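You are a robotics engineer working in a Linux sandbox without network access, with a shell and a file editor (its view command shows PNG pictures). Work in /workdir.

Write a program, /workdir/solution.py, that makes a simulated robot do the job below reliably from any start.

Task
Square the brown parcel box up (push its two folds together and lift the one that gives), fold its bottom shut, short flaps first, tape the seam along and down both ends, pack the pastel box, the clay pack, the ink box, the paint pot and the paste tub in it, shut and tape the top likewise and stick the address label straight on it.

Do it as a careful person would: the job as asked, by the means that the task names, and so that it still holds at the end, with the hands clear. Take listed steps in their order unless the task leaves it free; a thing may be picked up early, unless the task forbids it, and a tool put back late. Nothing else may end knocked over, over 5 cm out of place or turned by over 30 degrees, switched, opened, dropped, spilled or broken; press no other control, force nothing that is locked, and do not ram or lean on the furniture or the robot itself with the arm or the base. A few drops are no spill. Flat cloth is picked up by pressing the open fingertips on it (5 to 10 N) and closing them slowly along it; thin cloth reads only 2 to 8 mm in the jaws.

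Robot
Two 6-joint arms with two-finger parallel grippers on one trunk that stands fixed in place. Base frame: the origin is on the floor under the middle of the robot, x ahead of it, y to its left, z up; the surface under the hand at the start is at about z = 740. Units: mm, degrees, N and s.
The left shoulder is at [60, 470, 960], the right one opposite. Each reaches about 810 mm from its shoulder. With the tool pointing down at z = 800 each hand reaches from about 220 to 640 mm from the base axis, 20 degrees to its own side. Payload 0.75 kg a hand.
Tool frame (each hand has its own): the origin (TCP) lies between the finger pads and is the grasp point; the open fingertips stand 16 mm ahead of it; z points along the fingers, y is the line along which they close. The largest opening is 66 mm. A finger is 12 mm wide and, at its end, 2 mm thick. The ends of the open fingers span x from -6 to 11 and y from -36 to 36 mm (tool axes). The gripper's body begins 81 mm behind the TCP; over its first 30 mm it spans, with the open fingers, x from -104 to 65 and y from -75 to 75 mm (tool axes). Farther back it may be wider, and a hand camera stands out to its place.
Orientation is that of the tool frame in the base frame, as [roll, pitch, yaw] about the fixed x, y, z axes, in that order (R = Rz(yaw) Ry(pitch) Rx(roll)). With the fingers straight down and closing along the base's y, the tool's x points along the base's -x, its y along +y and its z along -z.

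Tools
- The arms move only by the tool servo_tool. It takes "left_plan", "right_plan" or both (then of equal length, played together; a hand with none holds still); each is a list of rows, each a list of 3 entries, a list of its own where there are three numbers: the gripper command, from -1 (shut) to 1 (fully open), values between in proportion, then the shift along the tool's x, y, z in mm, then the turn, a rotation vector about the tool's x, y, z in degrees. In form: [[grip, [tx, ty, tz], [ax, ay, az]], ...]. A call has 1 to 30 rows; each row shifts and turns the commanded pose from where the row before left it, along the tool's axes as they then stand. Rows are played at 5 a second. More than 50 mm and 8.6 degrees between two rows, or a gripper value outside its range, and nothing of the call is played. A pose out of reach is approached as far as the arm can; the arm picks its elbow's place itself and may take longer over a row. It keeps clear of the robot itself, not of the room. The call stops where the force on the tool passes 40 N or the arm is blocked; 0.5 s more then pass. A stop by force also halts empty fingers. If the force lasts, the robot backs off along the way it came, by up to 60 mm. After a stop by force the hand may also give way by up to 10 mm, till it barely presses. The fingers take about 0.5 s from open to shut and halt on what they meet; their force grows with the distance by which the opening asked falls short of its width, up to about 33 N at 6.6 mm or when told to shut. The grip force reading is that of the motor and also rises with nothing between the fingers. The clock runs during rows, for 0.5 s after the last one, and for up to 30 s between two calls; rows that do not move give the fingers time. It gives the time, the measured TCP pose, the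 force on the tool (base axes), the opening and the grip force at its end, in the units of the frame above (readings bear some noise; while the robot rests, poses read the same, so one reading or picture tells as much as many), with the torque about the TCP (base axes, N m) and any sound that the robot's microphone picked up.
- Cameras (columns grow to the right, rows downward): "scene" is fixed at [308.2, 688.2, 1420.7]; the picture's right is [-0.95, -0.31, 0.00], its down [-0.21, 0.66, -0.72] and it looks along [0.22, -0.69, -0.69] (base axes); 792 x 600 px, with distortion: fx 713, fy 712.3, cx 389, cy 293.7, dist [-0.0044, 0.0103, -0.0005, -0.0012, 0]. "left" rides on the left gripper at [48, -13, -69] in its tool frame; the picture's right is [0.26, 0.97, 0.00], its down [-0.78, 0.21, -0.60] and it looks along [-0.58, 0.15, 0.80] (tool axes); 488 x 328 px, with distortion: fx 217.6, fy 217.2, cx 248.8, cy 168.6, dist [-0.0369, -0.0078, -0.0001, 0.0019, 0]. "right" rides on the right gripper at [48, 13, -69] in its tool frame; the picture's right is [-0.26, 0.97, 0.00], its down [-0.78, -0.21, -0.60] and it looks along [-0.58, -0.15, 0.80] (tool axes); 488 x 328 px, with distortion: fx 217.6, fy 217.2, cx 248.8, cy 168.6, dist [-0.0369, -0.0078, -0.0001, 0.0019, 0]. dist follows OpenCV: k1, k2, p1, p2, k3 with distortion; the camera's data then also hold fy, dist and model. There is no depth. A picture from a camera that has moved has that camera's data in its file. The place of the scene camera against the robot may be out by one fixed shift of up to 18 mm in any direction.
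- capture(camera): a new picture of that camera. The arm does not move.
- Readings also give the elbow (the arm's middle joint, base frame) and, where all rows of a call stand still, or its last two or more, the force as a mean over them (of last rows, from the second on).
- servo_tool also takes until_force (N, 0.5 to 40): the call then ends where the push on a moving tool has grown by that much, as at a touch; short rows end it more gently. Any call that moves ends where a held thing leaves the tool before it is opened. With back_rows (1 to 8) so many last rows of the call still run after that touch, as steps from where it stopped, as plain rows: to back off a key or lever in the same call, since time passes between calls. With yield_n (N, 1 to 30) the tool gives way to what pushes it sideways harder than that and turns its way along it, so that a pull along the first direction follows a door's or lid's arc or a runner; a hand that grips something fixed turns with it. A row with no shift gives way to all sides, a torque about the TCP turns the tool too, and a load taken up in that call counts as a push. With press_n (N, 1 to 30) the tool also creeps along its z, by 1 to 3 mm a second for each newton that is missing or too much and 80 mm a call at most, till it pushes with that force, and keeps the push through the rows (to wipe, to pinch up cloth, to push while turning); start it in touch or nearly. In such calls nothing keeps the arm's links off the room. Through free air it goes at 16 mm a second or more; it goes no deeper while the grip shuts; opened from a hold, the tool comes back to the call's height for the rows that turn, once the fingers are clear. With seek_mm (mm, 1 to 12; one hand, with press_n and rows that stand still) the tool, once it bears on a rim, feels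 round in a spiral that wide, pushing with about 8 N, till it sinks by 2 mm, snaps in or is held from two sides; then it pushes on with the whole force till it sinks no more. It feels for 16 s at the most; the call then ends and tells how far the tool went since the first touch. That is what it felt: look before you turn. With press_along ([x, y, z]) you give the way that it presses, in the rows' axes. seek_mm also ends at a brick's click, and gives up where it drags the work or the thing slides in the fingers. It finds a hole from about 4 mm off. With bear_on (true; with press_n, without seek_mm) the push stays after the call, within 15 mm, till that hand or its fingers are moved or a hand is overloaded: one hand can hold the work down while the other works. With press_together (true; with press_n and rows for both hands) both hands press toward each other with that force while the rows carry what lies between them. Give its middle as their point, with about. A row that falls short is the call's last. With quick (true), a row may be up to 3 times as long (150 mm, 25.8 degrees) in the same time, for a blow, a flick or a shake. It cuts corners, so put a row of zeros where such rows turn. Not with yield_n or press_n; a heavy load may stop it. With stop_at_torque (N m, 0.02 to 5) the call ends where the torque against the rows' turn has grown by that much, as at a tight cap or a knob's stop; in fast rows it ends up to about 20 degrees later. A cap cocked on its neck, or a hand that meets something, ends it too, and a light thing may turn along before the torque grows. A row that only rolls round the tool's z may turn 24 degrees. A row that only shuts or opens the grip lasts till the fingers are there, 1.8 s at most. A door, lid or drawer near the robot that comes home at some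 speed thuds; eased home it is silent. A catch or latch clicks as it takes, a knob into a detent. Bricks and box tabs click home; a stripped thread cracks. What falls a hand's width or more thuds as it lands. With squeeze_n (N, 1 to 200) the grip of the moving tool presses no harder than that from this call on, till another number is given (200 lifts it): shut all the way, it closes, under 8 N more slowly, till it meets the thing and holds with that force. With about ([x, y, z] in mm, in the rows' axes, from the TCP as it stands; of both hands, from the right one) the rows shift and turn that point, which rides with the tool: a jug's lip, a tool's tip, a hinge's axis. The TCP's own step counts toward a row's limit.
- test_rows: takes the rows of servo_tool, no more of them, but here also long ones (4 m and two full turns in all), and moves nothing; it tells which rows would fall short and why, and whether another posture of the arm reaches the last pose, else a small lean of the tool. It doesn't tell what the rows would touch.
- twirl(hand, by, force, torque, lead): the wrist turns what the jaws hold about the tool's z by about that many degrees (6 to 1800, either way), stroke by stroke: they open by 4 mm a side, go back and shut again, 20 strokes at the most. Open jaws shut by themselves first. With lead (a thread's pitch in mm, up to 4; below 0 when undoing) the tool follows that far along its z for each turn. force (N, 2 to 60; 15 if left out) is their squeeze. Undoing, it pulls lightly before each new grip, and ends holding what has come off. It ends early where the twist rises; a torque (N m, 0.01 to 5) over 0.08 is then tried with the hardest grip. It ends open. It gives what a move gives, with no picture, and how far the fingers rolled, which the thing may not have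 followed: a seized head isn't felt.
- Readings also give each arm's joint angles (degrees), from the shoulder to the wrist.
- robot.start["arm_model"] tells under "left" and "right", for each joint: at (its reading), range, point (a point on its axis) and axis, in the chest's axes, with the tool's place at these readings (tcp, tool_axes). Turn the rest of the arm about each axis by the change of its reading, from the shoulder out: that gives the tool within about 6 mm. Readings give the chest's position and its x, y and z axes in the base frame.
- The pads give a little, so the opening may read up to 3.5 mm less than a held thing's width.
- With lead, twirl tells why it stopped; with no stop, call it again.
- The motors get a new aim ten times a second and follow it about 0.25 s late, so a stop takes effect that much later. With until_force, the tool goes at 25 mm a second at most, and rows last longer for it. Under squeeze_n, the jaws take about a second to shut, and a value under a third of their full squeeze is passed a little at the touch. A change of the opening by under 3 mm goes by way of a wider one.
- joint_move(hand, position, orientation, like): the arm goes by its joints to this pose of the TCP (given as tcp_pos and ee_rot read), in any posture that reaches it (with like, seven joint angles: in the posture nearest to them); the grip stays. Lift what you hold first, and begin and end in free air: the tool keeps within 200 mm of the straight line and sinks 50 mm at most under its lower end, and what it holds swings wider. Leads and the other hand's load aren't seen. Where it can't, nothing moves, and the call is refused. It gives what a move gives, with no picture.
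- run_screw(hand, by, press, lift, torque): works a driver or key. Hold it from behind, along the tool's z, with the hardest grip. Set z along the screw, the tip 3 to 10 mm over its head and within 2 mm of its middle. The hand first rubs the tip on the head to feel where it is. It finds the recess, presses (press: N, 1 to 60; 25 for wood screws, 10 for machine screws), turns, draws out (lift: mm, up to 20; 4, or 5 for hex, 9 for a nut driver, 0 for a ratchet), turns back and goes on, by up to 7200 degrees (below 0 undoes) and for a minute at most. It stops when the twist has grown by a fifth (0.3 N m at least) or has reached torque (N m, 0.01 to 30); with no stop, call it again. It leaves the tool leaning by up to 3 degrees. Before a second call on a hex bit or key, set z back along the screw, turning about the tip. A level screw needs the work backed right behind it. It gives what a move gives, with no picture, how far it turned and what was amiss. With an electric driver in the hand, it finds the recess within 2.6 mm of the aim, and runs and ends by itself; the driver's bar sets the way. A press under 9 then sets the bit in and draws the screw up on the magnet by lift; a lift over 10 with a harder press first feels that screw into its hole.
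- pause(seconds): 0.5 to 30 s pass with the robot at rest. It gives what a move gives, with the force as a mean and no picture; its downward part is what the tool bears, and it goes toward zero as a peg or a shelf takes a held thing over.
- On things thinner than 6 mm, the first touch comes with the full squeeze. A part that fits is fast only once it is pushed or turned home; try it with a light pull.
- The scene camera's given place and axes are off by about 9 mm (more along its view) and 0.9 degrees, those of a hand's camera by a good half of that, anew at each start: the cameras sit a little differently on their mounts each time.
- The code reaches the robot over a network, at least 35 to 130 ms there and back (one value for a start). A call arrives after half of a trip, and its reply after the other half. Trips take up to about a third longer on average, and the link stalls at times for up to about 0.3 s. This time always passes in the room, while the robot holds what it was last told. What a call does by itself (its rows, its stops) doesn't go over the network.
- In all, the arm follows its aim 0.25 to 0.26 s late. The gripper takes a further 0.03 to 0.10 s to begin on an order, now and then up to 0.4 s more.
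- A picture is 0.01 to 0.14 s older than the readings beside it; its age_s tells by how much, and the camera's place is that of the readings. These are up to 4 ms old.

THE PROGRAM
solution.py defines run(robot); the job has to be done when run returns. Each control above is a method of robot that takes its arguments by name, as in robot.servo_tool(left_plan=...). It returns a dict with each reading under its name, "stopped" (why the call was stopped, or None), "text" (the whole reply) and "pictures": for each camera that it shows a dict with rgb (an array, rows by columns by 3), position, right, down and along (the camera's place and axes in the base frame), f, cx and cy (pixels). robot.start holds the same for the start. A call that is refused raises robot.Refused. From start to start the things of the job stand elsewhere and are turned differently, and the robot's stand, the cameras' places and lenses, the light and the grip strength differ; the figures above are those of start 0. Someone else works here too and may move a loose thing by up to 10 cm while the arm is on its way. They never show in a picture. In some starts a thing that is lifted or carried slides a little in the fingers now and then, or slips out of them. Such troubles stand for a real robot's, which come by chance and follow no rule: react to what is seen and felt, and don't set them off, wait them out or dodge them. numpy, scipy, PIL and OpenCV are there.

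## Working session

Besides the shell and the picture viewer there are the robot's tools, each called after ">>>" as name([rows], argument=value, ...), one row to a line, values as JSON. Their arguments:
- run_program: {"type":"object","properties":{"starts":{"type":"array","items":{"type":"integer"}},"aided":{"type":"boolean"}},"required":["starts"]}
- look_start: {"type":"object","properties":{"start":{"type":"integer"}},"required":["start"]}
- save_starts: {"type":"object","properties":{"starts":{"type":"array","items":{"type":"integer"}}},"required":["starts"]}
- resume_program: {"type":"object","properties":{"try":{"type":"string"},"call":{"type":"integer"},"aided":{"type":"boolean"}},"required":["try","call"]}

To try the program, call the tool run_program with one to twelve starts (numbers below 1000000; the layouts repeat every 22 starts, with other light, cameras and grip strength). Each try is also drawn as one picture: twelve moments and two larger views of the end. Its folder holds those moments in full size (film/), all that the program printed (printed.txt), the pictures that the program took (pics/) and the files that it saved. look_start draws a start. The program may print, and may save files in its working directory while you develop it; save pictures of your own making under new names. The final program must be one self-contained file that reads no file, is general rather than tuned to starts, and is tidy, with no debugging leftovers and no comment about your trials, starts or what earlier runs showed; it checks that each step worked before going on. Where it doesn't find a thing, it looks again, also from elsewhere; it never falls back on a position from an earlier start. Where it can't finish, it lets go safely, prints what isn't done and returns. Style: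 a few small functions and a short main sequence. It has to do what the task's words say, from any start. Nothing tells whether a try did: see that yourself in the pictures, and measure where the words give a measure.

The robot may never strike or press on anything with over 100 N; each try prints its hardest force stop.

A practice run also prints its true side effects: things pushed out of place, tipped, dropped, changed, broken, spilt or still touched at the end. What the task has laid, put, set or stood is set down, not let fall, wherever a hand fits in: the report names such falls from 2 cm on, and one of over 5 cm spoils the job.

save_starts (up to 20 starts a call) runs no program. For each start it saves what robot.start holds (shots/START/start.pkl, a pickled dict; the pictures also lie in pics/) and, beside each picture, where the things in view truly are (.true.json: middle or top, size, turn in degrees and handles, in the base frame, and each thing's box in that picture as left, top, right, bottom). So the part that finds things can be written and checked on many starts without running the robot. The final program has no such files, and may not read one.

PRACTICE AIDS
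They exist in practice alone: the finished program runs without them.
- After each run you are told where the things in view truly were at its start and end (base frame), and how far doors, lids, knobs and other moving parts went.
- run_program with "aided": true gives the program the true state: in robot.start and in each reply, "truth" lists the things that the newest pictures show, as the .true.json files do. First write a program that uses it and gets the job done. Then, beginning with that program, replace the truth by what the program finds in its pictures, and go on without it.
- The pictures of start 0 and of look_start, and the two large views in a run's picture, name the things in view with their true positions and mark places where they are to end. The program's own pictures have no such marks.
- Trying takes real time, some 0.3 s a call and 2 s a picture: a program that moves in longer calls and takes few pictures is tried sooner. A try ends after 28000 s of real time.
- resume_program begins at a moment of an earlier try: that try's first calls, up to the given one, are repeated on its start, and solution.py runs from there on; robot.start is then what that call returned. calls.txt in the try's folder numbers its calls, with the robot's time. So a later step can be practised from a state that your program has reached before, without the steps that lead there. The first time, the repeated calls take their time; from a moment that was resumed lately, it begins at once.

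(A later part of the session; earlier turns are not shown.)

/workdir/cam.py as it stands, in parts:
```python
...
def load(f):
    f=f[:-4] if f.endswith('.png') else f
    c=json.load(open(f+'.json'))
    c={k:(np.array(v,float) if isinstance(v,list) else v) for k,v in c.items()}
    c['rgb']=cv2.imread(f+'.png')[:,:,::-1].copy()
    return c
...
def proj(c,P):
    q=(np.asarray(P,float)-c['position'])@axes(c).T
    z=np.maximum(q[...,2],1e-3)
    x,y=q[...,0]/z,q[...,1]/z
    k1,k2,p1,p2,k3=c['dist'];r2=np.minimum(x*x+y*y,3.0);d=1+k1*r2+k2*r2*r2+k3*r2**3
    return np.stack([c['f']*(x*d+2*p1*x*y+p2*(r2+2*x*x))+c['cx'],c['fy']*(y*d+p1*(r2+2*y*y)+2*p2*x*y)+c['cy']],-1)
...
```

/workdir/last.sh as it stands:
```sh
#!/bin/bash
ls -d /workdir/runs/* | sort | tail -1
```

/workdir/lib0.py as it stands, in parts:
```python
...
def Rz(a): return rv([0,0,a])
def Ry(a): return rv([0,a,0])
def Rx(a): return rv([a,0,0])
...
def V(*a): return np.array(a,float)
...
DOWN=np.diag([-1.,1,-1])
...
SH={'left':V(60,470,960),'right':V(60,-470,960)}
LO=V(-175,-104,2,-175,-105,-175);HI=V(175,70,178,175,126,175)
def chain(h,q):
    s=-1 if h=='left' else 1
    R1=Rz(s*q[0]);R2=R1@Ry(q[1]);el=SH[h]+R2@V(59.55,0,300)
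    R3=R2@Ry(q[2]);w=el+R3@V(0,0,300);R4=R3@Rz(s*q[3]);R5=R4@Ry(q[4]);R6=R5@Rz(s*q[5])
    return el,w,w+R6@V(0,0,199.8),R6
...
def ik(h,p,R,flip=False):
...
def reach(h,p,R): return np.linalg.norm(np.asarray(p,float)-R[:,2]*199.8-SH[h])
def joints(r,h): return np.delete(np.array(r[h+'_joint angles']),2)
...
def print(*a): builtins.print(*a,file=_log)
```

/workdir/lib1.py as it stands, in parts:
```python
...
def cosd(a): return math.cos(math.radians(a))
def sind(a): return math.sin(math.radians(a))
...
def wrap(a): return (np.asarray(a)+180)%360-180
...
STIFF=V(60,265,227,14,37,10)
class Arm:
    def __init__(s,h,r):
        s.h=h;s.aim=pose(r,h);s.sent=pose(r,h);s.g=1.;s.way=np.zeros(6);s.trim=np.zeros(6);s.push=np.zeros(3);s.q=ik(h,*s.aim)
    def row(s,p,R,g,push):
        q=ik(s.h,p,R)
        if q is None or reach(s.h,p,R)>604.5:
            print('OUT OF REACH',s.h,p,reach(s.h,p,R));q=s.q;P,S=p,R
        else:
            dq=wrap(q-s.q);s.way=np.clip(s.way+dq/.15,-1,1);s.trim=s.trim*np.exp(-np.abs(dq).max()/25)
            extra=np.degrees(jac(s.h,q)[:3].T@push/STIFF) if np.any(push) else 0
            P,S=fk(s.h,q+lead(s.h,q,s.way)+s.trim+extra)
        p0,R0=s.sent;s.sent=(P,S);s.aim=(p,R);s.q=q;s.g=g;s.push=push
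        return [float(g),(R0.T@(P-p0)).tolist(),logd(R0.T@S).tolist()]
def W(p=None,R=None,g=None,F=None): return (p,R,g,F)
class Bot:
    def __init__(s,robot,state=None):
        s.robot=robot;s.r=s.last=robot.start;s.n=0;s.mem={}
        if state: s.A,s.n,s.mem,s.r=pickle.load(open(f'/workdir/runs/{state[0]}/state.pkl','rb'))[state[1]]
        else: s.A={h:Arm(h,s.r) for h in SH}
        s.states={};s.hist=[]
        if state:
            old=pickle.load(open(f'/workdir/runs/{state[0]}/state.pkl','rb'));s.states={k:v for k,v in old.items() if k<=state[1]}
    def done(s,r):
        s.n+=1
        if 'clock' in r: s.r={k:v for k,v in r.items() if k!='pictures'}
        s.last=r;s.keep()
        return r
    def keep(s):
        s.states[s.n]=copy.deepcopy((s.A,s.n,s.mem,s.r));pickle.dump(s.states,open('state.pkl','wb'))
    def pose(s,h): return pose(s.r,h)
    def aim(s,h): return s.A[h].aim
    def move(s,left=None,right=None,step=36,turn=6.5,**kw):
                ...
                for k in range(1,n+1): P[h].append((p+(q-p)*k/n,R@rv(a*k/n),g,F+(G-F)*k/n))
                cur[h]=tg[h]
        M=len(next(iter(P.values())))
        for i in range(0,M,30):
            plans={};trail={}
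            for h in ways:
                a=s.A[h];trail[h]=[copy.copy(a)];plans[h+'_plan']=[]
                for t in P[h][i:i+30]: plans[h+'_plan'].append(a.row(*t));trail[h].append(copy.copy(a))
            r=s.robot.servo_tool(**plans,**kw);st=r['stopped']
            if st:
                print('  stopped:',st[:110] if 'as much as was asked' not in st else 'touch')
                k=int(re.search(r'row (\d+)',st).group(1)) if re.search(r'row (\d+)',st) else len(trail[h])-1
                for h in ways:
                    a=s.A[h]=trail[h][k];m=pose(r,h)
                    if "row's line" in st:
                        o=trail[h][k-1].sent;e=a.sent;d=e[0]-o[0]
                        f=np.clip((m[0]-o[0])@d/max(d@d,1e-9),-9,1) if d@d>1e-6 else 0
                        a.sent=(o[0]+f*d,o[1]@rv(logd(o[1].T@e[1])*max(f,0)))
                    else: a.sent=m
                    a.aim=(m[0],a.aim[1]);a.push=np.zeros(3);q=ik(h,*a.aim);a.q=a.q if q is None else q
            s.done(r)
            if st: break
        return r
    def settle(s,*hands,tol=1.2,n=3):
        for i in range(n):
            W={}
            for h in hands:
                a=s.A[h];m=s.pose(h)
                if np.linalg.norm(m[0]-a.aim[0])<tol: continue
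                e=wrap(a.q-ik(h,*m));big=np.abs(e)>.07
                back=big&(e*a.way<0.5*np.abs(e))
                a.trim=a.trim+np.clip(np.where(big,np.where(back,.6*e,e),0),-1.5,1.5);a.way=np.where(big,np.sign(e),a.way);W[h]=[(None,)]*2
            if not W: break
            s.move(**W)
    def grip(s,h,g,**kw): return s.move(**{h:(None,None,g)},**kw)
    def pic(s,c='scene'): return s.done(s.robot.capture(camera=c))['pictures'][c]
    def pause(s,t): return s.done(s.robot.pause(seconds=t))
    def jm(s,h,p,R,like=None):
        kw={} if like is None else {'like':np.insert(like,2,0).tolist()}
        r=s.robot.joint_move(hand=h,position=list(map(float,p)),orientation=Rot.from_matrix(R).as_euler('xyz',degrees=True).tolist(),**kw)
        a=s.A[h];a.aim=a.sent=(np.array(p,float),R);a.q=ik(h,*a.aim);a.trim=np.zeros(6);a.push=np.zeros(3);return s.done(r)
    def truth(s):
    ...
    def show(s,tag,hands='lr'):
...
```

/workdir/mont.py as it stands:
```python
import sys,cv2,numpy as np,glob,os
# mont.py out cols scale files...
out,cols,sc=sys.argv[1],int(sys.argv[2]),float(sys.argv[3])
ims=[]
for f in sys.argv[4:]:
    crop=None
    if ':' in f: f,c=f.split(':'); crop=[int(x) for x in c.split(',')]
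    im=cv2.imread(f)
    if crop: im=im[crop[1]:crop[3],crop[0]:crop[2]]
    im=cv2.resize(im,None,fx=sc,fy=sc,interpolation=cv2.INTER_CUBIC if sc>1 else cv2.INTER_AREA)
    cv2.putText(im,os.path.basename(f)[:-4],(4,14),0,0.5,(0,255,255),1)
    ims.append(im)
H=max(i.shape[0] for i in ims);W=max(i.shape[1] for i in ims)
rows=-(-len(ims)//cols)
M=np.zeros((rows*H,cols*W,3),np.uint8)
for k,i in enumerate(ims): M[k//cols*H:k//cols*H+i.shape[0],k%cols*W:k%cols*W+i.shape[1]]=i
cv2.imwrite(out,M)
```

>>> run_program(starts=[33])

```text
start 33: the program ran to its end; ended at 17 s after 11 calls; force stops 0; side effects: none; picture: runs/020_start33/film.png
truly, at the start (base frame, mm): brown parcel box middle [465.0, -25.0, 742.0], turned -90.0 degrees; pastel box middle [524.0, 411.0, 757.0], turned 19.0 degrees; brown parcel box inside top [425.0, -25.0, 823.0], turned -90.0 degrees; clay pack middle [508.0, 320.0, 760.0], turned 19.0 degrees; ink box middle [529.0, 243.0, 773.0], turned 19.0 degrees; paint pot middle [607.0, 355.0, 769.0], turned 109.0 degrees; paste tub middle [619.0, 274.0, 764.0], turned 109.0 degrees; address label middle [679.0, -180.0, 815.0], turned -90.0 degrees; goods tray middle [550.0, 335.0, 745.0], turned 19.0 degrees; brown parcel box front bottom flap middle [379.0, -25.0, 742.0], turned to 0.0 degrees (shut 90.0, open 0.0); brown parcel box left bottom flap middle [383.0, 5.0, 748.0], turned to 0.0 degrees (shut 90.0, open 0.0); brown parcel box back bottom flap middle [379.0, -185.0, 751.0], turned to 0.0 degrees (shut 90.0, open 0.0); brown parcel box right bottom flap middle [383.0, -215.0, 745.0], turned to -0.0 degrees (shut 90.0, open 0.0); brown parcel box left wall middle [465.0, 5.0, 748.0], turned to 2.0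 degrees (shut 90.0, open 0.0); brown parcel box back wall middle [465.0, -185.0, 751.0], turned to 178.0 degrees (shut 90.0, open 0.0); brown parcel box right wall middle [465.0, -215.0, 745.0], turned to 2.0 degrees (shut 90.0, open 0.0)
truly, at the end (base frame, mm): brown parcel box middle [465.0, -25.0, 742.0], turned -90.0 degrees; pastel box middle [524.0, 411.0, 757.0], turned 19.0 degrees; brown parcel box inside top [425.0, -25.0, 823.0], turned -90.0 degrees; clay pack middle [508.0, 320.0, 760.0], turned 19.0 degrees; ink box middle [529.0, 243.0, 773.0], turned 19.0 degrees; paint pot middle [607.0, 355.0, 769.0], turned 109.0 degrees; paste tub middle [619.0, 274.0, 764.0], turned 109.0 degrees; address label middle [679.0, -180.0, 815.0], turned -90.0 degrees; goods tray middle [550.0, 335.0, 745.0], turned 19.0 degrees; brown parcel box left bottom flap middle [383.0, 5.0, 748.0], turned to 0.0 degrees (shut 90.0, open 0.0); brown parcel box left wall middle [465.0, 5.0, 748.0], turned to 2.0 degrees (shut 90.0, open 0.0); brown parcel box front bottom flap middle [379.0, -25.0, 742.0], turned to 0.0 degrees (shut 90.0, open 0.0); brown parcel box left top flap middle [547.0, 5.0, 748.0], turned to 0.0 degrees (shut 90.0, open 0.0); brown parcel box front top flap middle [551.0, -25.0, 742.0], turned to 0.0 degrees (shut 90.0, open 0.0)
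truly, parts that move: brown parcel box front bottom flap turns from 90 (shut) to 0 (open) degrees: 0 at the start, 0 to 0 on the way, 0 at the end; brown parcel box left bottom flap turns from 90 (shut) to 0 (open) degrees: 0 at the start, 0 to 0 on the way, 0 at the end; brown parcel box back bottom flap turns from 90 (shut) to 0 (open) degrees: 0 at the start, 0 to 0 on the way, 0 at the end; brown parcel box right bottom flap turns from 90 (shut) to 0 (open) degrees: -0 at the start, -0 to -0 on the way, -0 at the end; brown parcel box left wall turns from 90 (shut) to 0 (open) degrees: 2 at the start, 2 to 2 on the way, 2 at the end; brown parcel box back wall turns from 90 (shut) to 0 (open) degrees: 178 at the start, 178 to 178 on the way, 178 at the end; brown parcel box right wall turns from 90 (shut) to 0 (open) degrees: 2 at the start, 2 to 2 on the way, 2 at the end; brown parcel box right top flap turns from 90 (shut) to 0 (open) degrees: -0 at the start, -0 to -0 on the way, -0 at the end
```

```bash
cd /workdir; R=$(./last.sh); cat $R/log.txt; ls $R/pics | grep scene.png; python3 mont.py v/a.png 2 1 $(ls $R/pics/*scene.png | tail -3) 
```

```text
[ 128.6 -814.9 1633.6] [ 0.3  0.7 -0.6] [ 0.9 -0.4  0. ] [-0.2 -0.6 -0.8]
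[ 348.8 -518.8 1251.5]
[   4.1   -5.7   80.5  -41.2  118.6 -169.5] [   4.1   -5.7   80.5  138.8 -118.6   10.5]
5 (array([ 330.6, -566.1, 1186.4]), array([[ 0.9, -0.3, -0.3],
       [-0.4, -0.7, -0.6],
       [-0. ,  0.7, -0.8]]))
[  4.1  -5.7  80.5 -41.2 118.6 100.5] [   4.1   -5.7   80.5  138.8 -118.6  -79.5]
8 (array([ 329.5, -566.3, 1188.1]), array([[ 0.3,  0.9, -0.3],
       [ 0.7, -0.4, -0.6],
       [-0.6, -0. , -0.8]]))
[  4.1  -5.7  80.5 -41.2 118.6 -79.5] [   4.1   -5.7   80.5  138.8 -118.6  100.5]
11 (array([ 329.7, -566.3, 1188.4]), array([[-0.3, -0.9, -0.3],
       [-0.7,  0.4, -0.6],
       [ 0.6,  0. , -0.8]]))
000_scene.png
006_scene.png
010_scene.png
013_scene.png
```

View /workdir/v/a.png

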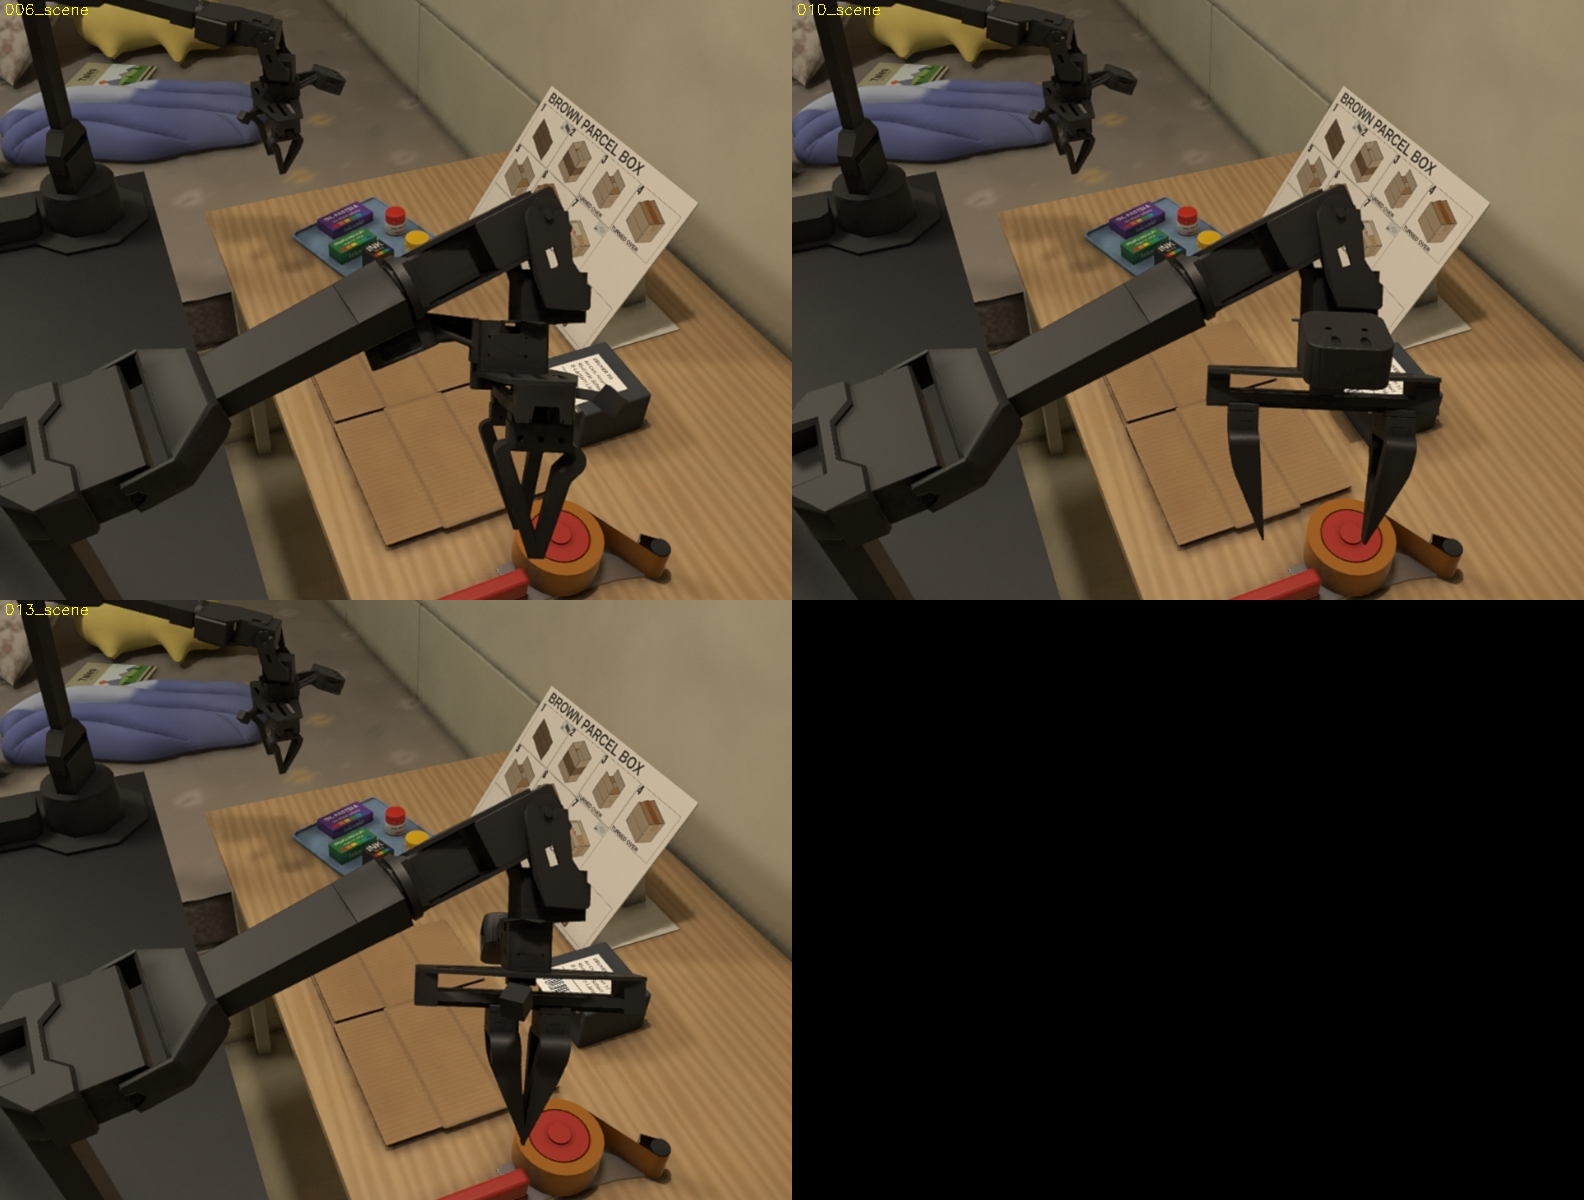

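```bash
cd /workdir; cat > /tmp/s.py <<'EOF'
import sys;sys.path.insert(0,'/workdir')
from lib1 import *;from cam import *
S=pickle.load(open('runs/020_start33/state.pkl','rb'))
out=[]
for f,n,ax in(('006',5,0),('010',8,1),('013',11,1)):
    c=load(f'runs/020_start33/pics/{f}_scene');p,R=pose(S[n][3],'right');s=2.2
    U,Wz=np.meshgrid(np.arange(-120,100,1/s),np.arange(-240,30,1/s))
    P=p+U[...,None]*R[:,ax]+Wz[...,None]*R[:,2];uv=proj(c,P).astype(np.float32)
    im=cv2.remap(c['rgb'][:,:,::-1],uv[...,0],uv[...,1],cv2.INTER_CUBIC);im=(255*(im/255.)**.6).astype(np.uint8).copy();ov=im.copy()
    for u in range(-120,100,20): cv2.line(ov,(int((u+120)*s),0),(int((u+120)*s),999),(255,255,0));cv2.putText(im,str(u),(int((u+120)*s),10),0,.35,(0,0,255))
    for u in range(-240,30,20): cv2.line(ov,(0,int((u+240)*s)),(999,int((u+240)*s)),(255,255,0));cv2.putText(im,str(u),(0,int((u+240)*s)),0,.35,(0,0,255))
    out.append(cv2.addWeighted(im,.8,ov,.2,0))
cv2.imwrite('v/a.png',np.hstack(out))
EOF
python3 /tmp/s.py
```

```text
(no output)
```

View /workdir/v/a.png

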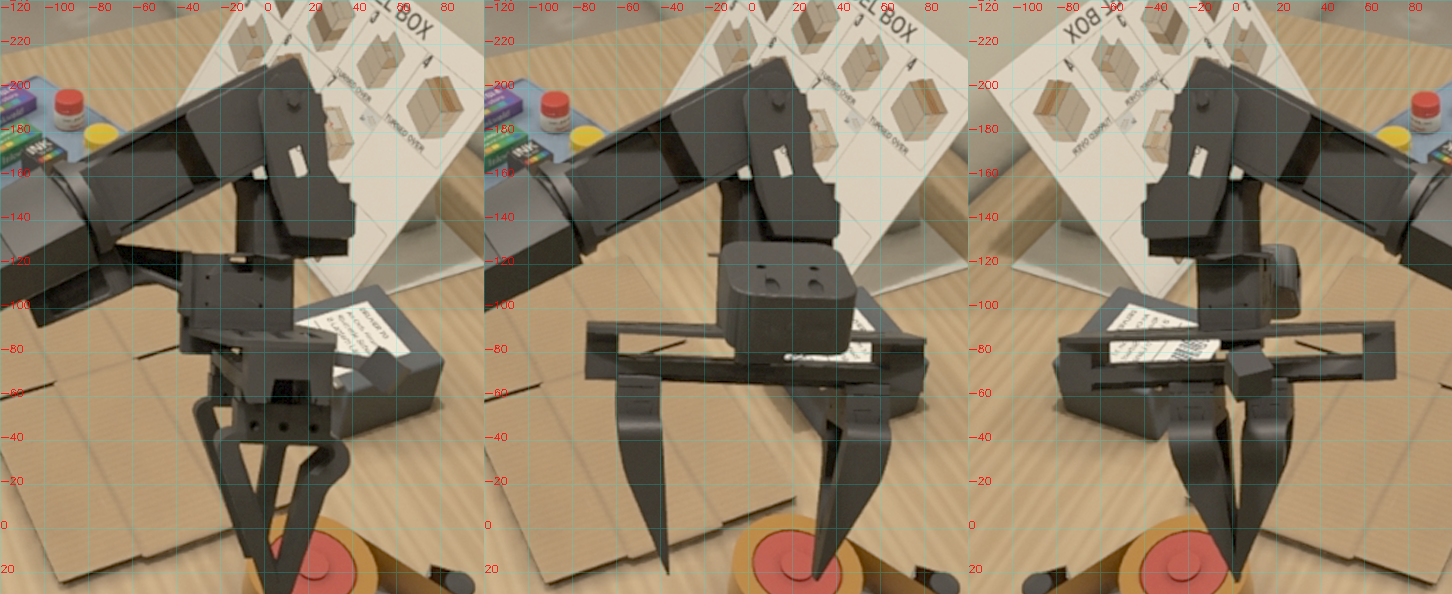

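```bash
cd /workdir; python3 - <<'EOF'
s=open('lib1.py').read()
s=s.replace("class Arm:",'''def balls(h,q,g):
    el,w,p,R=chain(h,q);o=16.5*(g+1);s=-1 if h=='left' else 1
    B=[(0,k*(o+d),z,r) for k in(-1,1) for d,z,r in((1,10,6),(3,-4,9),(6,-20,14),(9,-42,22))]
    B+=[(0,y,-85,21) for y in(-60,-30,0,30,60)]+[(48,13*s,-69,16),(-10,0,-115,28),(-50,0,-118,22),(-82,0,-115,29),(0,0,-150,32),(0,0,-200,32)]
    B=np.array(B,float);P=np.c_[p+B[:,:3]@R.T,B[:,3]]
    return np.r_[P,[[*(w+(el-w)*t),30] for t in np.arange(.12,1.01,.11)]]
def gap(A,B): return (np.linalg.norm(A[:,None,:3]-B[None,:,:3],axis=2)-A[:,None,3]-B[None,:,3]).min()
def near(q,q0):
    alt=q+V(0,0,0,180,-2*q[4],180)
    c=[q0+wrap(x-q0) for x in(q,alt)]
    return min(c,key=lambda x:np.abs(x-q0).sum())
class Arm:''')
s=s.replace("s.q=ik(h,*s.aim)\n    def row","s.q=ik(h,*s.aim);s.j=joints(r,h)\n    def row")
s=s.replace("s.aim=(p,R);s.q=q;","s.aim=(p,R);s.q=q;s.j=near(q,s.j);")
s=s.replace("            r=s.robot.servo_tool(**plans,**kw);st=r['stopped']\n","""            s.check(trail)
            r=s.robot.servo_tool(**plans,**kw) if s.robot.real else s.fake();st=r['stopped']
            if 'out of reach' in r.get('text',''):
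                print('  FELL SHORT:',re.search(r'.*out of reach.*',r['text']).group(0));s.done(r);raise RuntimeError('fell short')
""")
s=s.replace("    def settle(","""    def fake(s):
        r=dict(s.r);r['stopped']=None;r['text']=''
        for h,a in s.A.items(): r[h+'_tcp_pos']=list(a.aim[0]);r[h+'_ee_rot']=list(Rot.from_matrix(a.aim[1]).as_euler('xyz',degrees=True));r[h+'_joint angles']=list(np.insert(a.j,2,0))
        return r
    def check(s,trail):
        n=len(next(iter(trail.values())));worst={}
        for k in range(n):
            A={h:trail[h][k] if h in trail else s.A[h] for h in SH};B={h:balls(h,A[h].q,A[h].g) for h in SH}
            c={'arms':gap(*B.values())-15}
            for h in trail:
                j=A[h].j;m=np.minimum(j-LO,HI-j);c[f'{h} J{m.argmin()+1}']=m.min()-3;c[h+' table']=(B[h][8:,2]-B[h][8:,3]).min()-745
                if k: c[h+' fast']=22-np.abs(j-trail[h][k-1].j).max()
                P=B[h][B[h][:,0]-B[h][:,3]<175]
                if len(P): c[h+' stand']=(P[:,2]-P[:,3]).min()-845
            for key,v in c.items():
                if v<worst.get(key,(0,))[0]: worst[key]=(v,k)
        if worst: print(f'  WARN #{s.n+1}',{k:(round(float(v[0])),v[1]) for k,v in worst.items()})
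    def settle(""")
s=s.replace("s.robot=robot;s.r=","robot=Wrap(robot);s.robot=robot;s.r=")
s=s.replace("class Bot:","""class Wrap:
    def __init__(s,r): s._r=r;s.real=not isinstance(r,Dry)
    def __getattr__(s,k): return getattr(s._r,k)
class Dry:
    def __init__(s,n): s.start=pickle.load(open(f'/workdir/shots/{n}/start.pkl','rb'))
class Bot:""")
s=s.replace("def pic(s,c='scene'): return s.done(s.robot.capture(camera=c))['pictures'][c]","def pic(s,c='scene'): return s.done(s.robot.capture(camera=c))['pictures'][c] if s.robot.real else s.done(s.fake()) and None")
s=s.replace("def pause(s,t): return s.done(s.robot.pause(seconds=t))","def pause(s,t): return s.done(s.robot.pause(seconds=t) if s.robot.real else s.fake())")
s=s.replace("r=s.robot.joint_move(hand=h,position=list(map(float,p)),orientation=Rot.from_matrix(R).as_euler('xyz',degrees=True).tolist(),**kw)\n","r=s.robot.joint_move(hand=h,position=list(map(float,p)),orientation=Rot.from_matrix(R).as_euler('xyz',degrees=True).tolist(),**kw) if s.robot.real else None\n")
s=s.replace("a.push=np.zeros(3);return s.done(r)","a.push=np.zeros(3)\n        a.j=joints(r,h) if r else (a.q if like is None else near(a.q,np.array(like,float)));return s.done(r or s.fake())")
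s=s.replace("    def keep(s):\n","    def keep(s):\n        if not s.robot.real: return\n")
open('lib1.py','w').write(s)
EOF
cat > dry.py <<'EOF'
import sys,importlib;sys.path.insert(0,'/workdir')
import lib1,solution
solution.run(lib1.Dry(int(sys.argv[1]) if len(sys.argv)>1 else 33))
EOF
cat > solution.py <<'EOF'
import sys,time; sys.path.insert(0,'/workdir')
from lib1 import *
def run(robot):
    b=Bot(robot)
    b.jm('left',[380,200,950],DOWN);b.jm('right',[430,-200,950],DOWN)
    RR=Rz(45)@Ry(-20)@DOWN
    RL=Ry(-45)@Rz(-90)@DOWN
    tip=lambda R:R@V(0,-34,16)
    T=lambda:b.pose('left')[0]+b.pose('left')[1]@V(0,-34,16)
    b.move(left=(V(318,-0,790)-tip(RL),RL,1),right=([490,-125,800],RR,1));b.show('a');b.settle('left','right');b.show('settled')
    b.move(left=(V(322,-0,738)-tip(RL),RL),until_force=4);b.show('touch')
    z0=T()[2];print(T())
    b.move(right=([490,-125,750],RR),until_force=4);b.show('hold')
    b.move(right=W(F=[0,0,-8]));b.show('hold')
    b.move(left=(V(328,-0,z0+12)-tip(RL),RL));b.show('up');print(T());b.pic('left')
    b.move(left=(V(330,-0,z0+4.5)-tip(RL),RL));b.show('dn');print(T());b.settle('left',tol=.5);print(T())
    for x,z in((340,4.5),(350,4.5),(358,15),(366,30),(385,50),(410,65),(430,65)):
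        b.move(left=(V(x,-0,z0+z)-tip(RL),RL),step=6);b.show(f'{x}');print(T());b.pic('left')
    b.pic()
    b.move(left=(V(330,-0,z0+100)-tip(RL),RL),step=15);b.show('rel');b.pause(3);b.show('rel');b.pic()
EOF
python3 dry.py | grep -v '^[#[]'
```

```text
(no output)
```

>>> run_program(starts=[33], aided=true)

```text
start 33: the program ran to its end; ended at 38 s after 32 calls; force stops 0; side effects: pc carton back is still touched; picture: runs/021_start33/film.png
truly, at the start (base frame, mm): brown parcel box middle [465.0, -25.0, 742.0], turned -90.0 degrees; pastel box middle [524.0, 411.0, 757.0], turned 19.0 degrees; brown parcel box inside top [425.0, -25.0, 823.0], turned -90.0 degrees; clay pack middle [508.0, 320.0, 760.0], turned 19.0 degrees; ink box middle [529.0, 243.0, 773.0], turned 19.0 degrees; paint pot middle [607.0, 355.0, 769.0], turned 109.0 degrees; paste tub middle [619.0, 274.0, 764.0], turned 109.0 degrees; address label middle [679.0, -180.0, 815.0], turned -90.0 degrees; goods tray middle [550.0, 335.0, 745.0], turned 19.0 degrees; brown parcel box front bottom flap middle [379.0, -25.0, 742.0], turned to 0.0 degrees (shut 90.0, open 0.0); brown parcel box left bottom flap middle [383.0, 5.0, 748.0], turned to 0.0 degrees (shut 90.0, open 0.0); brown parcel box back bottom flap middle [379.0, -185.0, 751.0], turned to 0.0 degrees (shut 90.0, open 0.0); brown parcel box right bottom flap middle [383.0, -215.0, 745.0], turned to -0.0 degrees (shut 90.0, open 0.0); brown parcel box left wall middle [465.0, 5.0, 748.0], turned to 2.0 degrees (shut 90.0, open 0.0); brown parcel box back wall middle [465.0, -185.0, 751.0], turned to 178.0 degrees (shut 90.0, open 0.0); brown parcel box right wall middle [465.0, -215.0, 745.0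], turned to 2.0 degrees (shut 90.0, open 0.0)
truly, at the end (base frame, mm): pastel box middle [524.0, 411.0, 757.0], turned 19.0 degrees; brown parcel box inside top [460.0, -27.0, 823.0], turned -106.0 degrees; clay pack middle [508.0, 320.0, 760.0], turned 19.0 degrees; ink box middle [529.0, 243.0, 773.0], turned 19.0 degrees; paint pot middle [607.0, 355.0, 769.0], turned 109.0 degrees; paste tub middle [619.0, 274.0, 764.0], turned 109.0 degrees; address label middle [679.0, -180.0, 815.0], turned -90.0 degrees; brown parcel box back wall middle [453.0, -192.0, 751.0], turned to 178.0 degrees (shut 90.0, open 0.0); brown parcel box back top flap middle [536.0, -216.0, 751.0], turned to -0.2 degrees (shut 90.0, open 0.0); brown parcel box right wall middle [445.0, -221.0, 745.0], turned to 2.0 degrees (shut 90.0, open 0.0); brown parcel box right top flap middle [524.0, -244.0, 745.0], turned to 0.5 degrees (shut 90.0, open 0.0); brown parcel box back bottom flap middle [370.0, -167.0, 751.0], turned to 0.0 degrees (shut 90.0, open 0.0); brown parcel box front top flap middle [581.0, -63.0, 742.0], turned to 0.4 degrees (shut 90.0, open 0.0); brown parcel box left wall middle [507.0, -9.0, 748.0], turned to 2.0 degrees (shut 90.0, open 0.0); brown parcel box right bottom flap middle [365.0, -197.0, 745.0], turned to -0.0 degrees (shut 90.0, open 0.0); brown parcel box front bottom flap middle [415.0, -14.0, 742.0], turned to 0.0 degrees (shut 90.0, open 0.0)
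truly, parts that move: brown parcel box front bottom flap turns from 90 (shut) to 0 (open) degrees: 0 at the start, 0 to 0 on the way, 0 at the end; brown parcel box left bottom flap turns from 90 (shut) to 0 (open) degrees: 0 at the start, -51.4 to 0 on the way, -51.4 at the end; brown parcel box back bottom flap turns from 90 (shut) to 0 (open) degrees: 0 at the start, 0 to 0 on the way, 0 at the end; brown parcel box right bottom flap turns from 90 (shut) to 0 (open) degrees: -0 at the start, -0 to -0 on the way, -0 at the end; brown parcel box left wall turns from 90 (shut) to 0 (open) degrees: 2 at the start, 2 to 2 on the way, 2 at the end; brown parcel box back wall turns from 90 (shut) to 0 (open) degrees: 178 at the start, 178 to 178 on the way, 178 at the end; brown parcel box right wall turns from 90 (shut) to 0 (open) degrees: 2 at the start, 2 to 2 on the way, 2 at the end; brown parcel box left top flap turns from 90 (shut) to 0 (open) degrees: 0 at the start, 0 to 0 on the way, 0 at the end
```

```bash
cd /workdir; R=$(./last.sh); cat $R/log.txt; python3 mont.py v/a.png 3 0.9 $(ls $R/pics/*left.png | tail -8) 
```

```text
#3 a t6 l:[330 0 825] e[-1 0 0] F[-1 4 1] w66 r:[488 -124 799] e[-2 1 -1] F[-4 -3 0] w66 | box[465 -25 742] y-90 t0 bb0 bt0 fb0 ft0 lb0 rt-0 rw2
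#5 settled t9 l:[330 -1 825] e[0 -1 -1] F[-2 5 1] w66 r:[491 -126 800] e[1 -1 0] F[5 4 -3] w66 | box[465 -25 742] y-90 t0 bb0 bt0 fb0 ft0 lb0 rt-0 rw2
  stopped: touch
#6 touch t12 l:[333 -3 778] e[0 0 0] F[0 0 1] w66 r:[490 -126 800] e[0 -2 0] F[-2 -3 0] w66 | box[465 -25 742] y-90 t0 bb0 bt0 fb0 ft0 lb0 rt-0 rw2
[320.2  -2.9 742.1]
  stopped: touch
#7 hold t14 l:[333 -3 778] e[0 0 0] F[0 -1 0] w66 r:[489 -127 772] e[0 0 0] F[0 1 3] w66 | box[465 -24 742] y-90 t0 bb0 bt0 fb0 ft0 lb0 rt-0 rw2
#8 hold t16 l:[333 -3 778] e[0 0 0] F[0 -1 0] w66 r:[487 -128 772] e[-2 -2 0] F[6 6 3] w66 | box[464 -26 742] y-90 t0 bb0 bt0 fb0 ft0 lb0 rt-0 rw2
#9 up t16 l:[338 -3 797] e[-3 -3 8] F[2 -5 -3] w66 r:[486 -129 772] e[-3 -2 0] F[5 4 4] w66 | box[464 -26 742] y-90 t0 bb0 bt0 fb0 ft0 lb0 rt-0 rw2
[325.   -3.  761.7]
#11 dn t17 l:[340 -4 790] e[-3 -4 8] F[-2 5 2] w66 r:[486 -129 772] e[-3 -2 0] F[6 4 4] w66 bb0 bt0 fb0 ft0 lb0 lw2 rt-0 rw2
[327.1  -3.2 754.4]
[329.8   0.1 746.4]
#15 340 t22 l:[351 -2 783] e[-1 -2 1] F[-2 6 3] w66 r:[486 -129 772] e[-3 -2 0] F[3 4 3] w66 bb0 bt0 fb0 ft0 lb0 lw2 rt-0 rw2
[338.8  -1.5 747.3]
#17 350 t23 l:[357 -3 782] e[-6 -3 0] F[-4 6 0] w66 r:[486 -130 772] e[-3 -3 0] F[3 3 4] w66 bb0 bt0 fb0 ft0 lb-1 lw2 rt-0 rw2
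[344.4  -2.9 746.3]
#19 358 t24 l:[363 -2 789] e[-8 -2 -4] F[-2 1 -5] w66 r:[487 -131 772] e[-2 -4 0] F[3 2 5] w66 bb0 bt0 fb0 ft0 lb-6 lw2 rt-0 rw2
[350.1  -1.6 753.7]
#21 366 t26 l:[369 -1 801] e[-9 -1 -6] F[-2 2 -6] w66 r:[488 -132 773] e[0 -6 1] F[4 2 6] w66 bb0 bt0 fb0 ft0 lb-12 lw2 rt0 rw2
[356.2   0.  766. ]
#23 385 t28 l:[387 -3 822] e[-11 -3 -5] F[-3 2 -5] w66 r:[492 -137 773] e[3 -10 1] F[5 0 5] w66 bb0 bt-0 fb0 ft0 lb-28 lw2 rt0 rw2
[373.5  -2.1 787. ]
#25 410 t30 l:[415 -2 841] e[-7 -2 -1] F[-4 6 -1] w66 r:[492 -137 774] e[3 -10 1] F[4 1 4] w66 bb0 bt-0 fb0 ft0 lb-46 lw2 rt0 rw2
[402.4  -1.3 805.9]
#27 430 t31 l:[434 -4 841] e[-9 -4 -1] F[-6 7 0] w66 r:[492 -137 774] e[3 -11 1] F[3 1 4] w66 bb0 bt-0 fb0 ft0 lb-51 lw2 rt0 rw2
[420.8  -3.  805.9]
#30 rel t34 l:[342 -3 882] e[-1 -3 4] F[2 -6 -2] w66 r:[487 -134 772] e[-2 -7 0] F[2 0 4] w66 bb0 bt-0 fb0 ft0 lw2 rb-0 rt0 rw2
#31 rel t38 l:[342 -2 882] e[-1 -2 4] F[2 -6 -2] w66 r:[487 -134 772] e[-2 -7 0] F[2 0 4] w66 bb0 bt-0 fb0 ft0 lw2 rb-0 rt0 rw2
```

View /workdir/v/a.png

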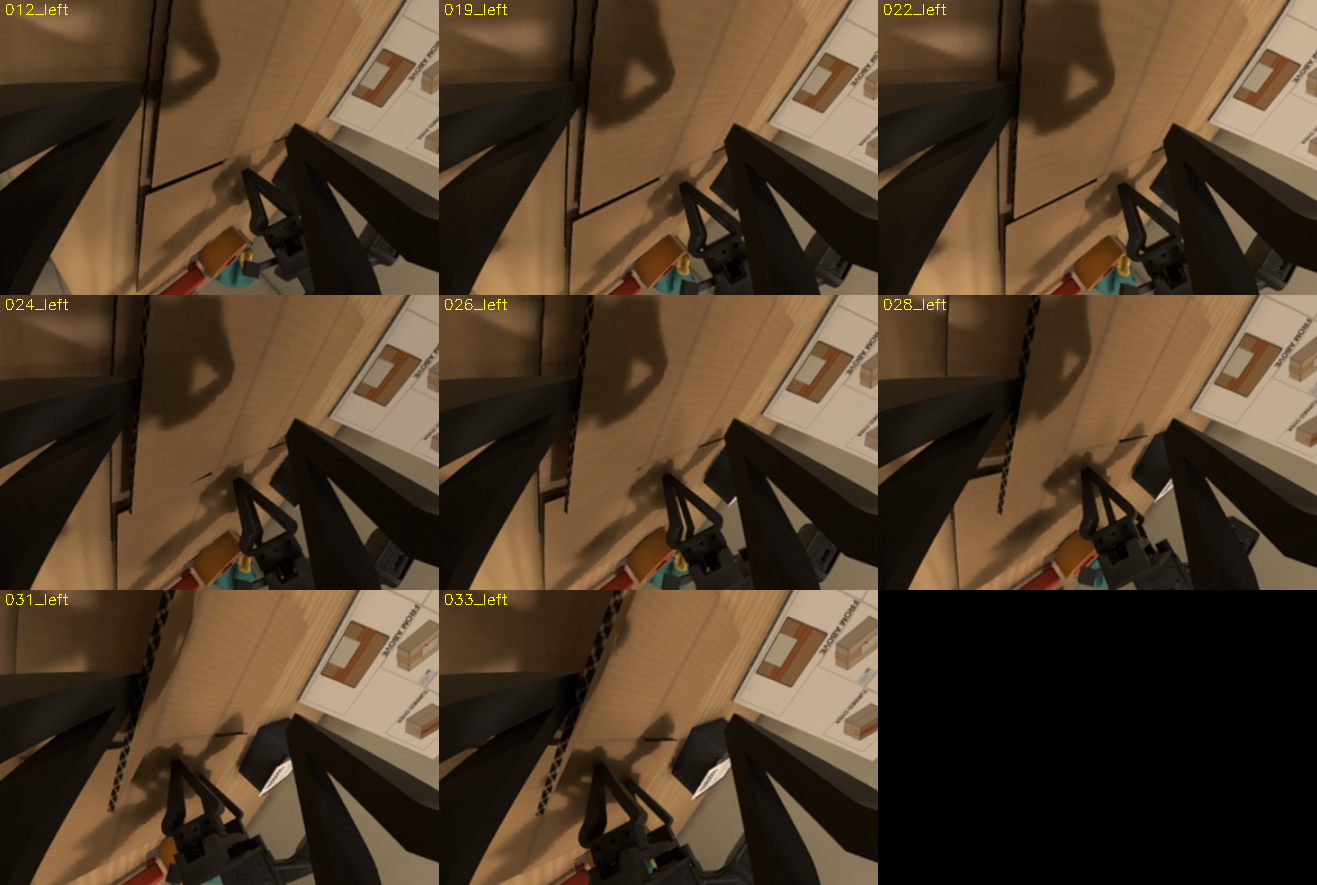

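```bash
cd /workdir; cat > solution.py <<'EOF'
import sys,time; sys.path.insert(0,'/workdir')
from lib1 import *
def run(robot):
    b=Bot(robot,('021_start33',32))
    B=Rz(-16);O=V(460,-27,740)+B@V(40,0,0)
    P=lambda x,y,z:O+B@V(x,y,z)
    RL=B@Ry(-45)@Rz(-90)@DOWN;tl=RL@V(0,-34,16)
    RR=B@Rx(30)@DOWN;tr=RR@V(0,-34,16)
    b.move(right=W(b.aim('right')[0]+60*Z,F=[0,0,0]))
    b.move(left=W(P(-150,25,60)-tl,RL),right=W(P(0,-290,70)-tr,RR))
    b.move(left=W(P(-125,25,16)-tl,RL),right=W(P(0,-285,20)-tr,RR))
    b.move(left=W(P(-80,25,14)-tl,RL),step=15);b.settle('left','right');b.show('in')
    b.move(left=W(P(-80,25,-5)-tl,RL),until_force=4);b.show('touch')
    b.move(right=W(P(0,-285,-8)-tr,RR),until_force=3);b.show('touch');dz=b.aim('right')[0][2]+tr[2]-740;print(dz)
    b.move(left=W(F=[0,0,-10]));b.pic()
    b.move(right=W(P(0,-258,dz)-tr,RR),step=6);b.show('under');b.pic('right')
    for th in (5,9,14,20):
        b.move(right=W(P(0,-110-150*cosd(th)+4,160*sind(th))-tr,RR),step=6);b.show(f'{th}')
    b.pic()
    b.move(right=W(P(0,-300,50)-tr,RR),step=10);b.show('rel');b.pause(3);b.show('rel');b.pic()
EOF
python3 dry.py | grep -v '^[#[]'
```

```text
-8.0
```

>>> resume_program(try="021_start33", call=32, aided=true)

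```text
start 33: the program ran to its end; ended at 66 s after 21 calls; force stops 1, the hardest at 40 N; side effects: pc carton front bottom is still touched; picture: runs/022_start33/film.png
truly, at the start (base frame, mm): brown parcel box middle [465.0, -25.0, 742.0], turned -90.0 degrees; pastel box middle [524.0, 411.0, 757.0], turned 19.0 degrees; brown parcel box inside top [425.0, -25.0, 823.0], turned -90.0 degrees; clay pack middle [508.0, 320.0, 760.0], turned 19.0 degrees; ink box middle [529.0, 243.0, 773.0], turned 19.0 degrees; paint pot middle [607.0, 355.0, 769.0], turned 109.0 degrees; paste tub middle [619.0, 274.0, 764.0], turned 109.0 degrees; address label middle [679.0, -180.0, 815.0], turned -90.0 degrees; goods tray middle [550.0, 335.0, 745.0], turned 19.0 degrees; brown parcel box front bottom flap middle [379.0, -25.0, 742.0], turned to 0.0 degrees (shut 90.0, open 0.0); brown parcel box left bottom flap middle [383.0, 5.0, 748.0], turned to 0.0 degrees (shut 90.0, open 0.0); brown parcel box back bottom flap middle [379.0, -185.0, 751.0], turned to 0.0 degrees (shut 90.0, open 0.0); brown parcel box right bottom flap middle [383.0, -215.0, 745.0], turned to -0.0 degrees (shut 90.0, open 0.0); brown parcel box left wall middle [465.0, 5.0, 748.0], turned to 2.0 degrees (shut 90.0, open 0.0); brown parcel box back wall middle [465.0, -185.0, 751.0], turned to 178.0 degrees (shut 90.0, open 0.0); brown parcel box right wall middle [465.0, -215.0, 745.0], turned to 2.0 degrees (shut 90.0, open 0.0)
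truly, at the end (base frame, mm): brown parcel box middle [513.0, -33.0, 742.0], turned -108.0 degrees; pastel box middle [524.0, 411.0, 757.0], turned 19.0 degrees; brown parcel box inside top [476.0, -21.0, 823.0], turned -108.0 degrees; clay pack middle [508.0, 320.0, 760.0], turned 19.0 degrees; ink box middle [529.0, 243.0, 773.0], turned 19.0 degrees; paint pot middle [607.0, 355.0, 769.0], turned 109.0 degrees; paste tub middle [619.0, 274.0, 764.0], turned 109.0 degrees; address label middle [679.0, -180.0, 815.0], turned -90.0 degrees; brown parcel box left bottom flap middle [447.0, 21.0, 765.0], turned to -22.9 degrees (shut 90.0, open 0.0); brown parcel box front bottom flap middle [431.0, -6.0, 742.0], turned to 0.0 degrees (shut 90.0, open 0.0); brown parcel box left wall middle [523.0, -4.0, 749.0], turned to 2.2 degrees (shut 90.0, open 0.0); brown parcel box right wall middle [454.0, -214.0, 745.0], turned to 2.2 degrees (shut 90.0, open 0.0); red tape gun middle [494.0, -393.0, 769.0], turned 1.0 degrees; brown parcel box back wall middle [464.0, -185.0, 752.0], turned to 177.8 degrees (shut 90.0, open 0.0); brown parcel box right bottom flap middle [376.0, -188.0, 745.0], turned to -0.0 degrees (shut 90.0, open 0.0); brown parcel box right top flap middle [533.0, -239.0, 745.0], turned to 0.5 degrees (shut 90.0, open 0.0)
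truly, parts that move: brown parcel box front bottom flap turns from 90 (shut) to 0 (open) degrees: 0 at the start, 0 to 0.7 on the way, 0 at the end; brown parcel box left bottom flap turns from 90 (shut) to 0 (open) degrees: 0 at the start, -51.4 to 0 on the way, -22.9 at the end; brown parcel box back bottom flap turns from 90 (shut) to 0 (open) degrees: 0 at the start, 0 to 0 on the way, 0 at the end; brown parcel box right bottom flap turns from 90 (shut) to 0 (open) degrees: -0 at the start, -0 to -0 on the way, -0 at the end; brown parcel box left wall turns from 90 (shut) to 0 (open) degrees: 2 at the start, 2 to 20 on the way, 2.2 at the end; brown parcel box back wall turns from 90 (shut) to 0 (open) degrees: 178 at the start, 160 to 178 on the way, 177.8 at the end; brown parcel box right wall turns from 90 (shut) to 0 (open) degrees: 2 at the start, 2 to 20 on the way, 2.2 at the end; brown parcel box left top flap turns from 90 (shut) to 0 (open) degrees: 0 at the start, 0 to 0 on the way, 0 at the end
```

```bash
cd /workdir; R=$(./last.sh); cat $R/log.txt; python3 mont.py v/a.png 2 0.7 $(ls $R/pics/*.png | tail -4) 
```

```text
#39 in t48 l:[440 4 789] e[-1 0 0] F[-1 -1 2] w66 r:[425 -292 790] e[-1 0 -1] F[0 2 2] w66 | box[511 -41 742] y-108 t0 bb0 fb0 lb-23 lw2 rb-0 rt1 rw2
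  stopped: touch
#40 touch t49 l:[440 5 780] e[0 0 0] F[3 -4 -1] w66 r:[424 -292 790] e[-2 -1 -1] F[-2 0 -1] w66 | box[512 -41 742] y-107 t0 bb0 fb-0 lb-23 lw2 rb-0 rt0 rw2
  stopped: touch
#41 touch t51 l:[440 6 780] e[0 0 0] F[2 -1 2] w66 r:[427 -294 771] e[0 0 0] F[-1 -2 4] w66 | box[512 -41 742] y-107 t0 bb0 fb-0 lb-23 lw2 rb-0 rt0 rw2
0.14359353944894337
  stopped: stopped in row 5 (right hand): the force on the tool passed its limit at 40 N (the readings are from after the
#44 under t54 l:[440 6 780] e[0 1 0] F[-1 0 4] w66 r:[438 -286 771] e[0 0 0] F[0 1 1] w66 | box[512 -41 742] y-107 t0 bt-0 fb-0 lb-23 lw2 rb-0 rt0 rw2
#46 5 t56 l:[443 9 780] e[3 4 0] F[1 2 2] w66 r:[443 -276 783] e[9 -13 -2] F[1 -4 -4] w66 | box[514 -37 742] y-107 t0 bt-0 fb0 lb-23 lw5 rb-0 rt0 rw5
#47 9 t57 l:[444 9 780] e[4 4 0] F[0 2 2] w66 r:[441 -271 795] e[6 -9 -1] F[0 -3 -4] w66 | box[514 -34 742] y-108 t0 bt-0 fb0 lb-23 lw9 rb-0 rt0 rw9
#48 14 t59 l:[444 9 780] e[4 4 0] F[-1 1 3] w66 r:[440 -267 809] e[5 -7 0] F[1 -3 -4] w66 | box[513 -33 742] y-108 t1 bt-0 fb0 lb-23 lw14 rb-0 rt0 rw14
#49 20 t60 l:[444 9 780] e[4 4 0] F[0 1 2] w66 r:[441 -262 826] e[5 -7 1] F[1 -3 -5] w66 | box[514 -33 743] y-108 t1 bt-0 fb1 lb-23 lw20 rb-0 rt0 rw20
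#51 rel t62 l:[444 9 780] e[4 4 0] F[1 0 1] w66 r:[424 -305 824] e[2 1 4] F[4 1 -3] w66 | box[513 -33 742] y-108 t0 fb0 lb-23 lw2 rb-0 rt0 rw2
#52 rel t66 l:[444 9 780] e[4 4 0] F[1 0 0] w66 r:[422 -305 825] e[1 1 4] F[4 2 -2] w66 | box[513 -33 742] y-108 t0 fb0 lb-23 lw2 rb-0 rt0 rw2
```

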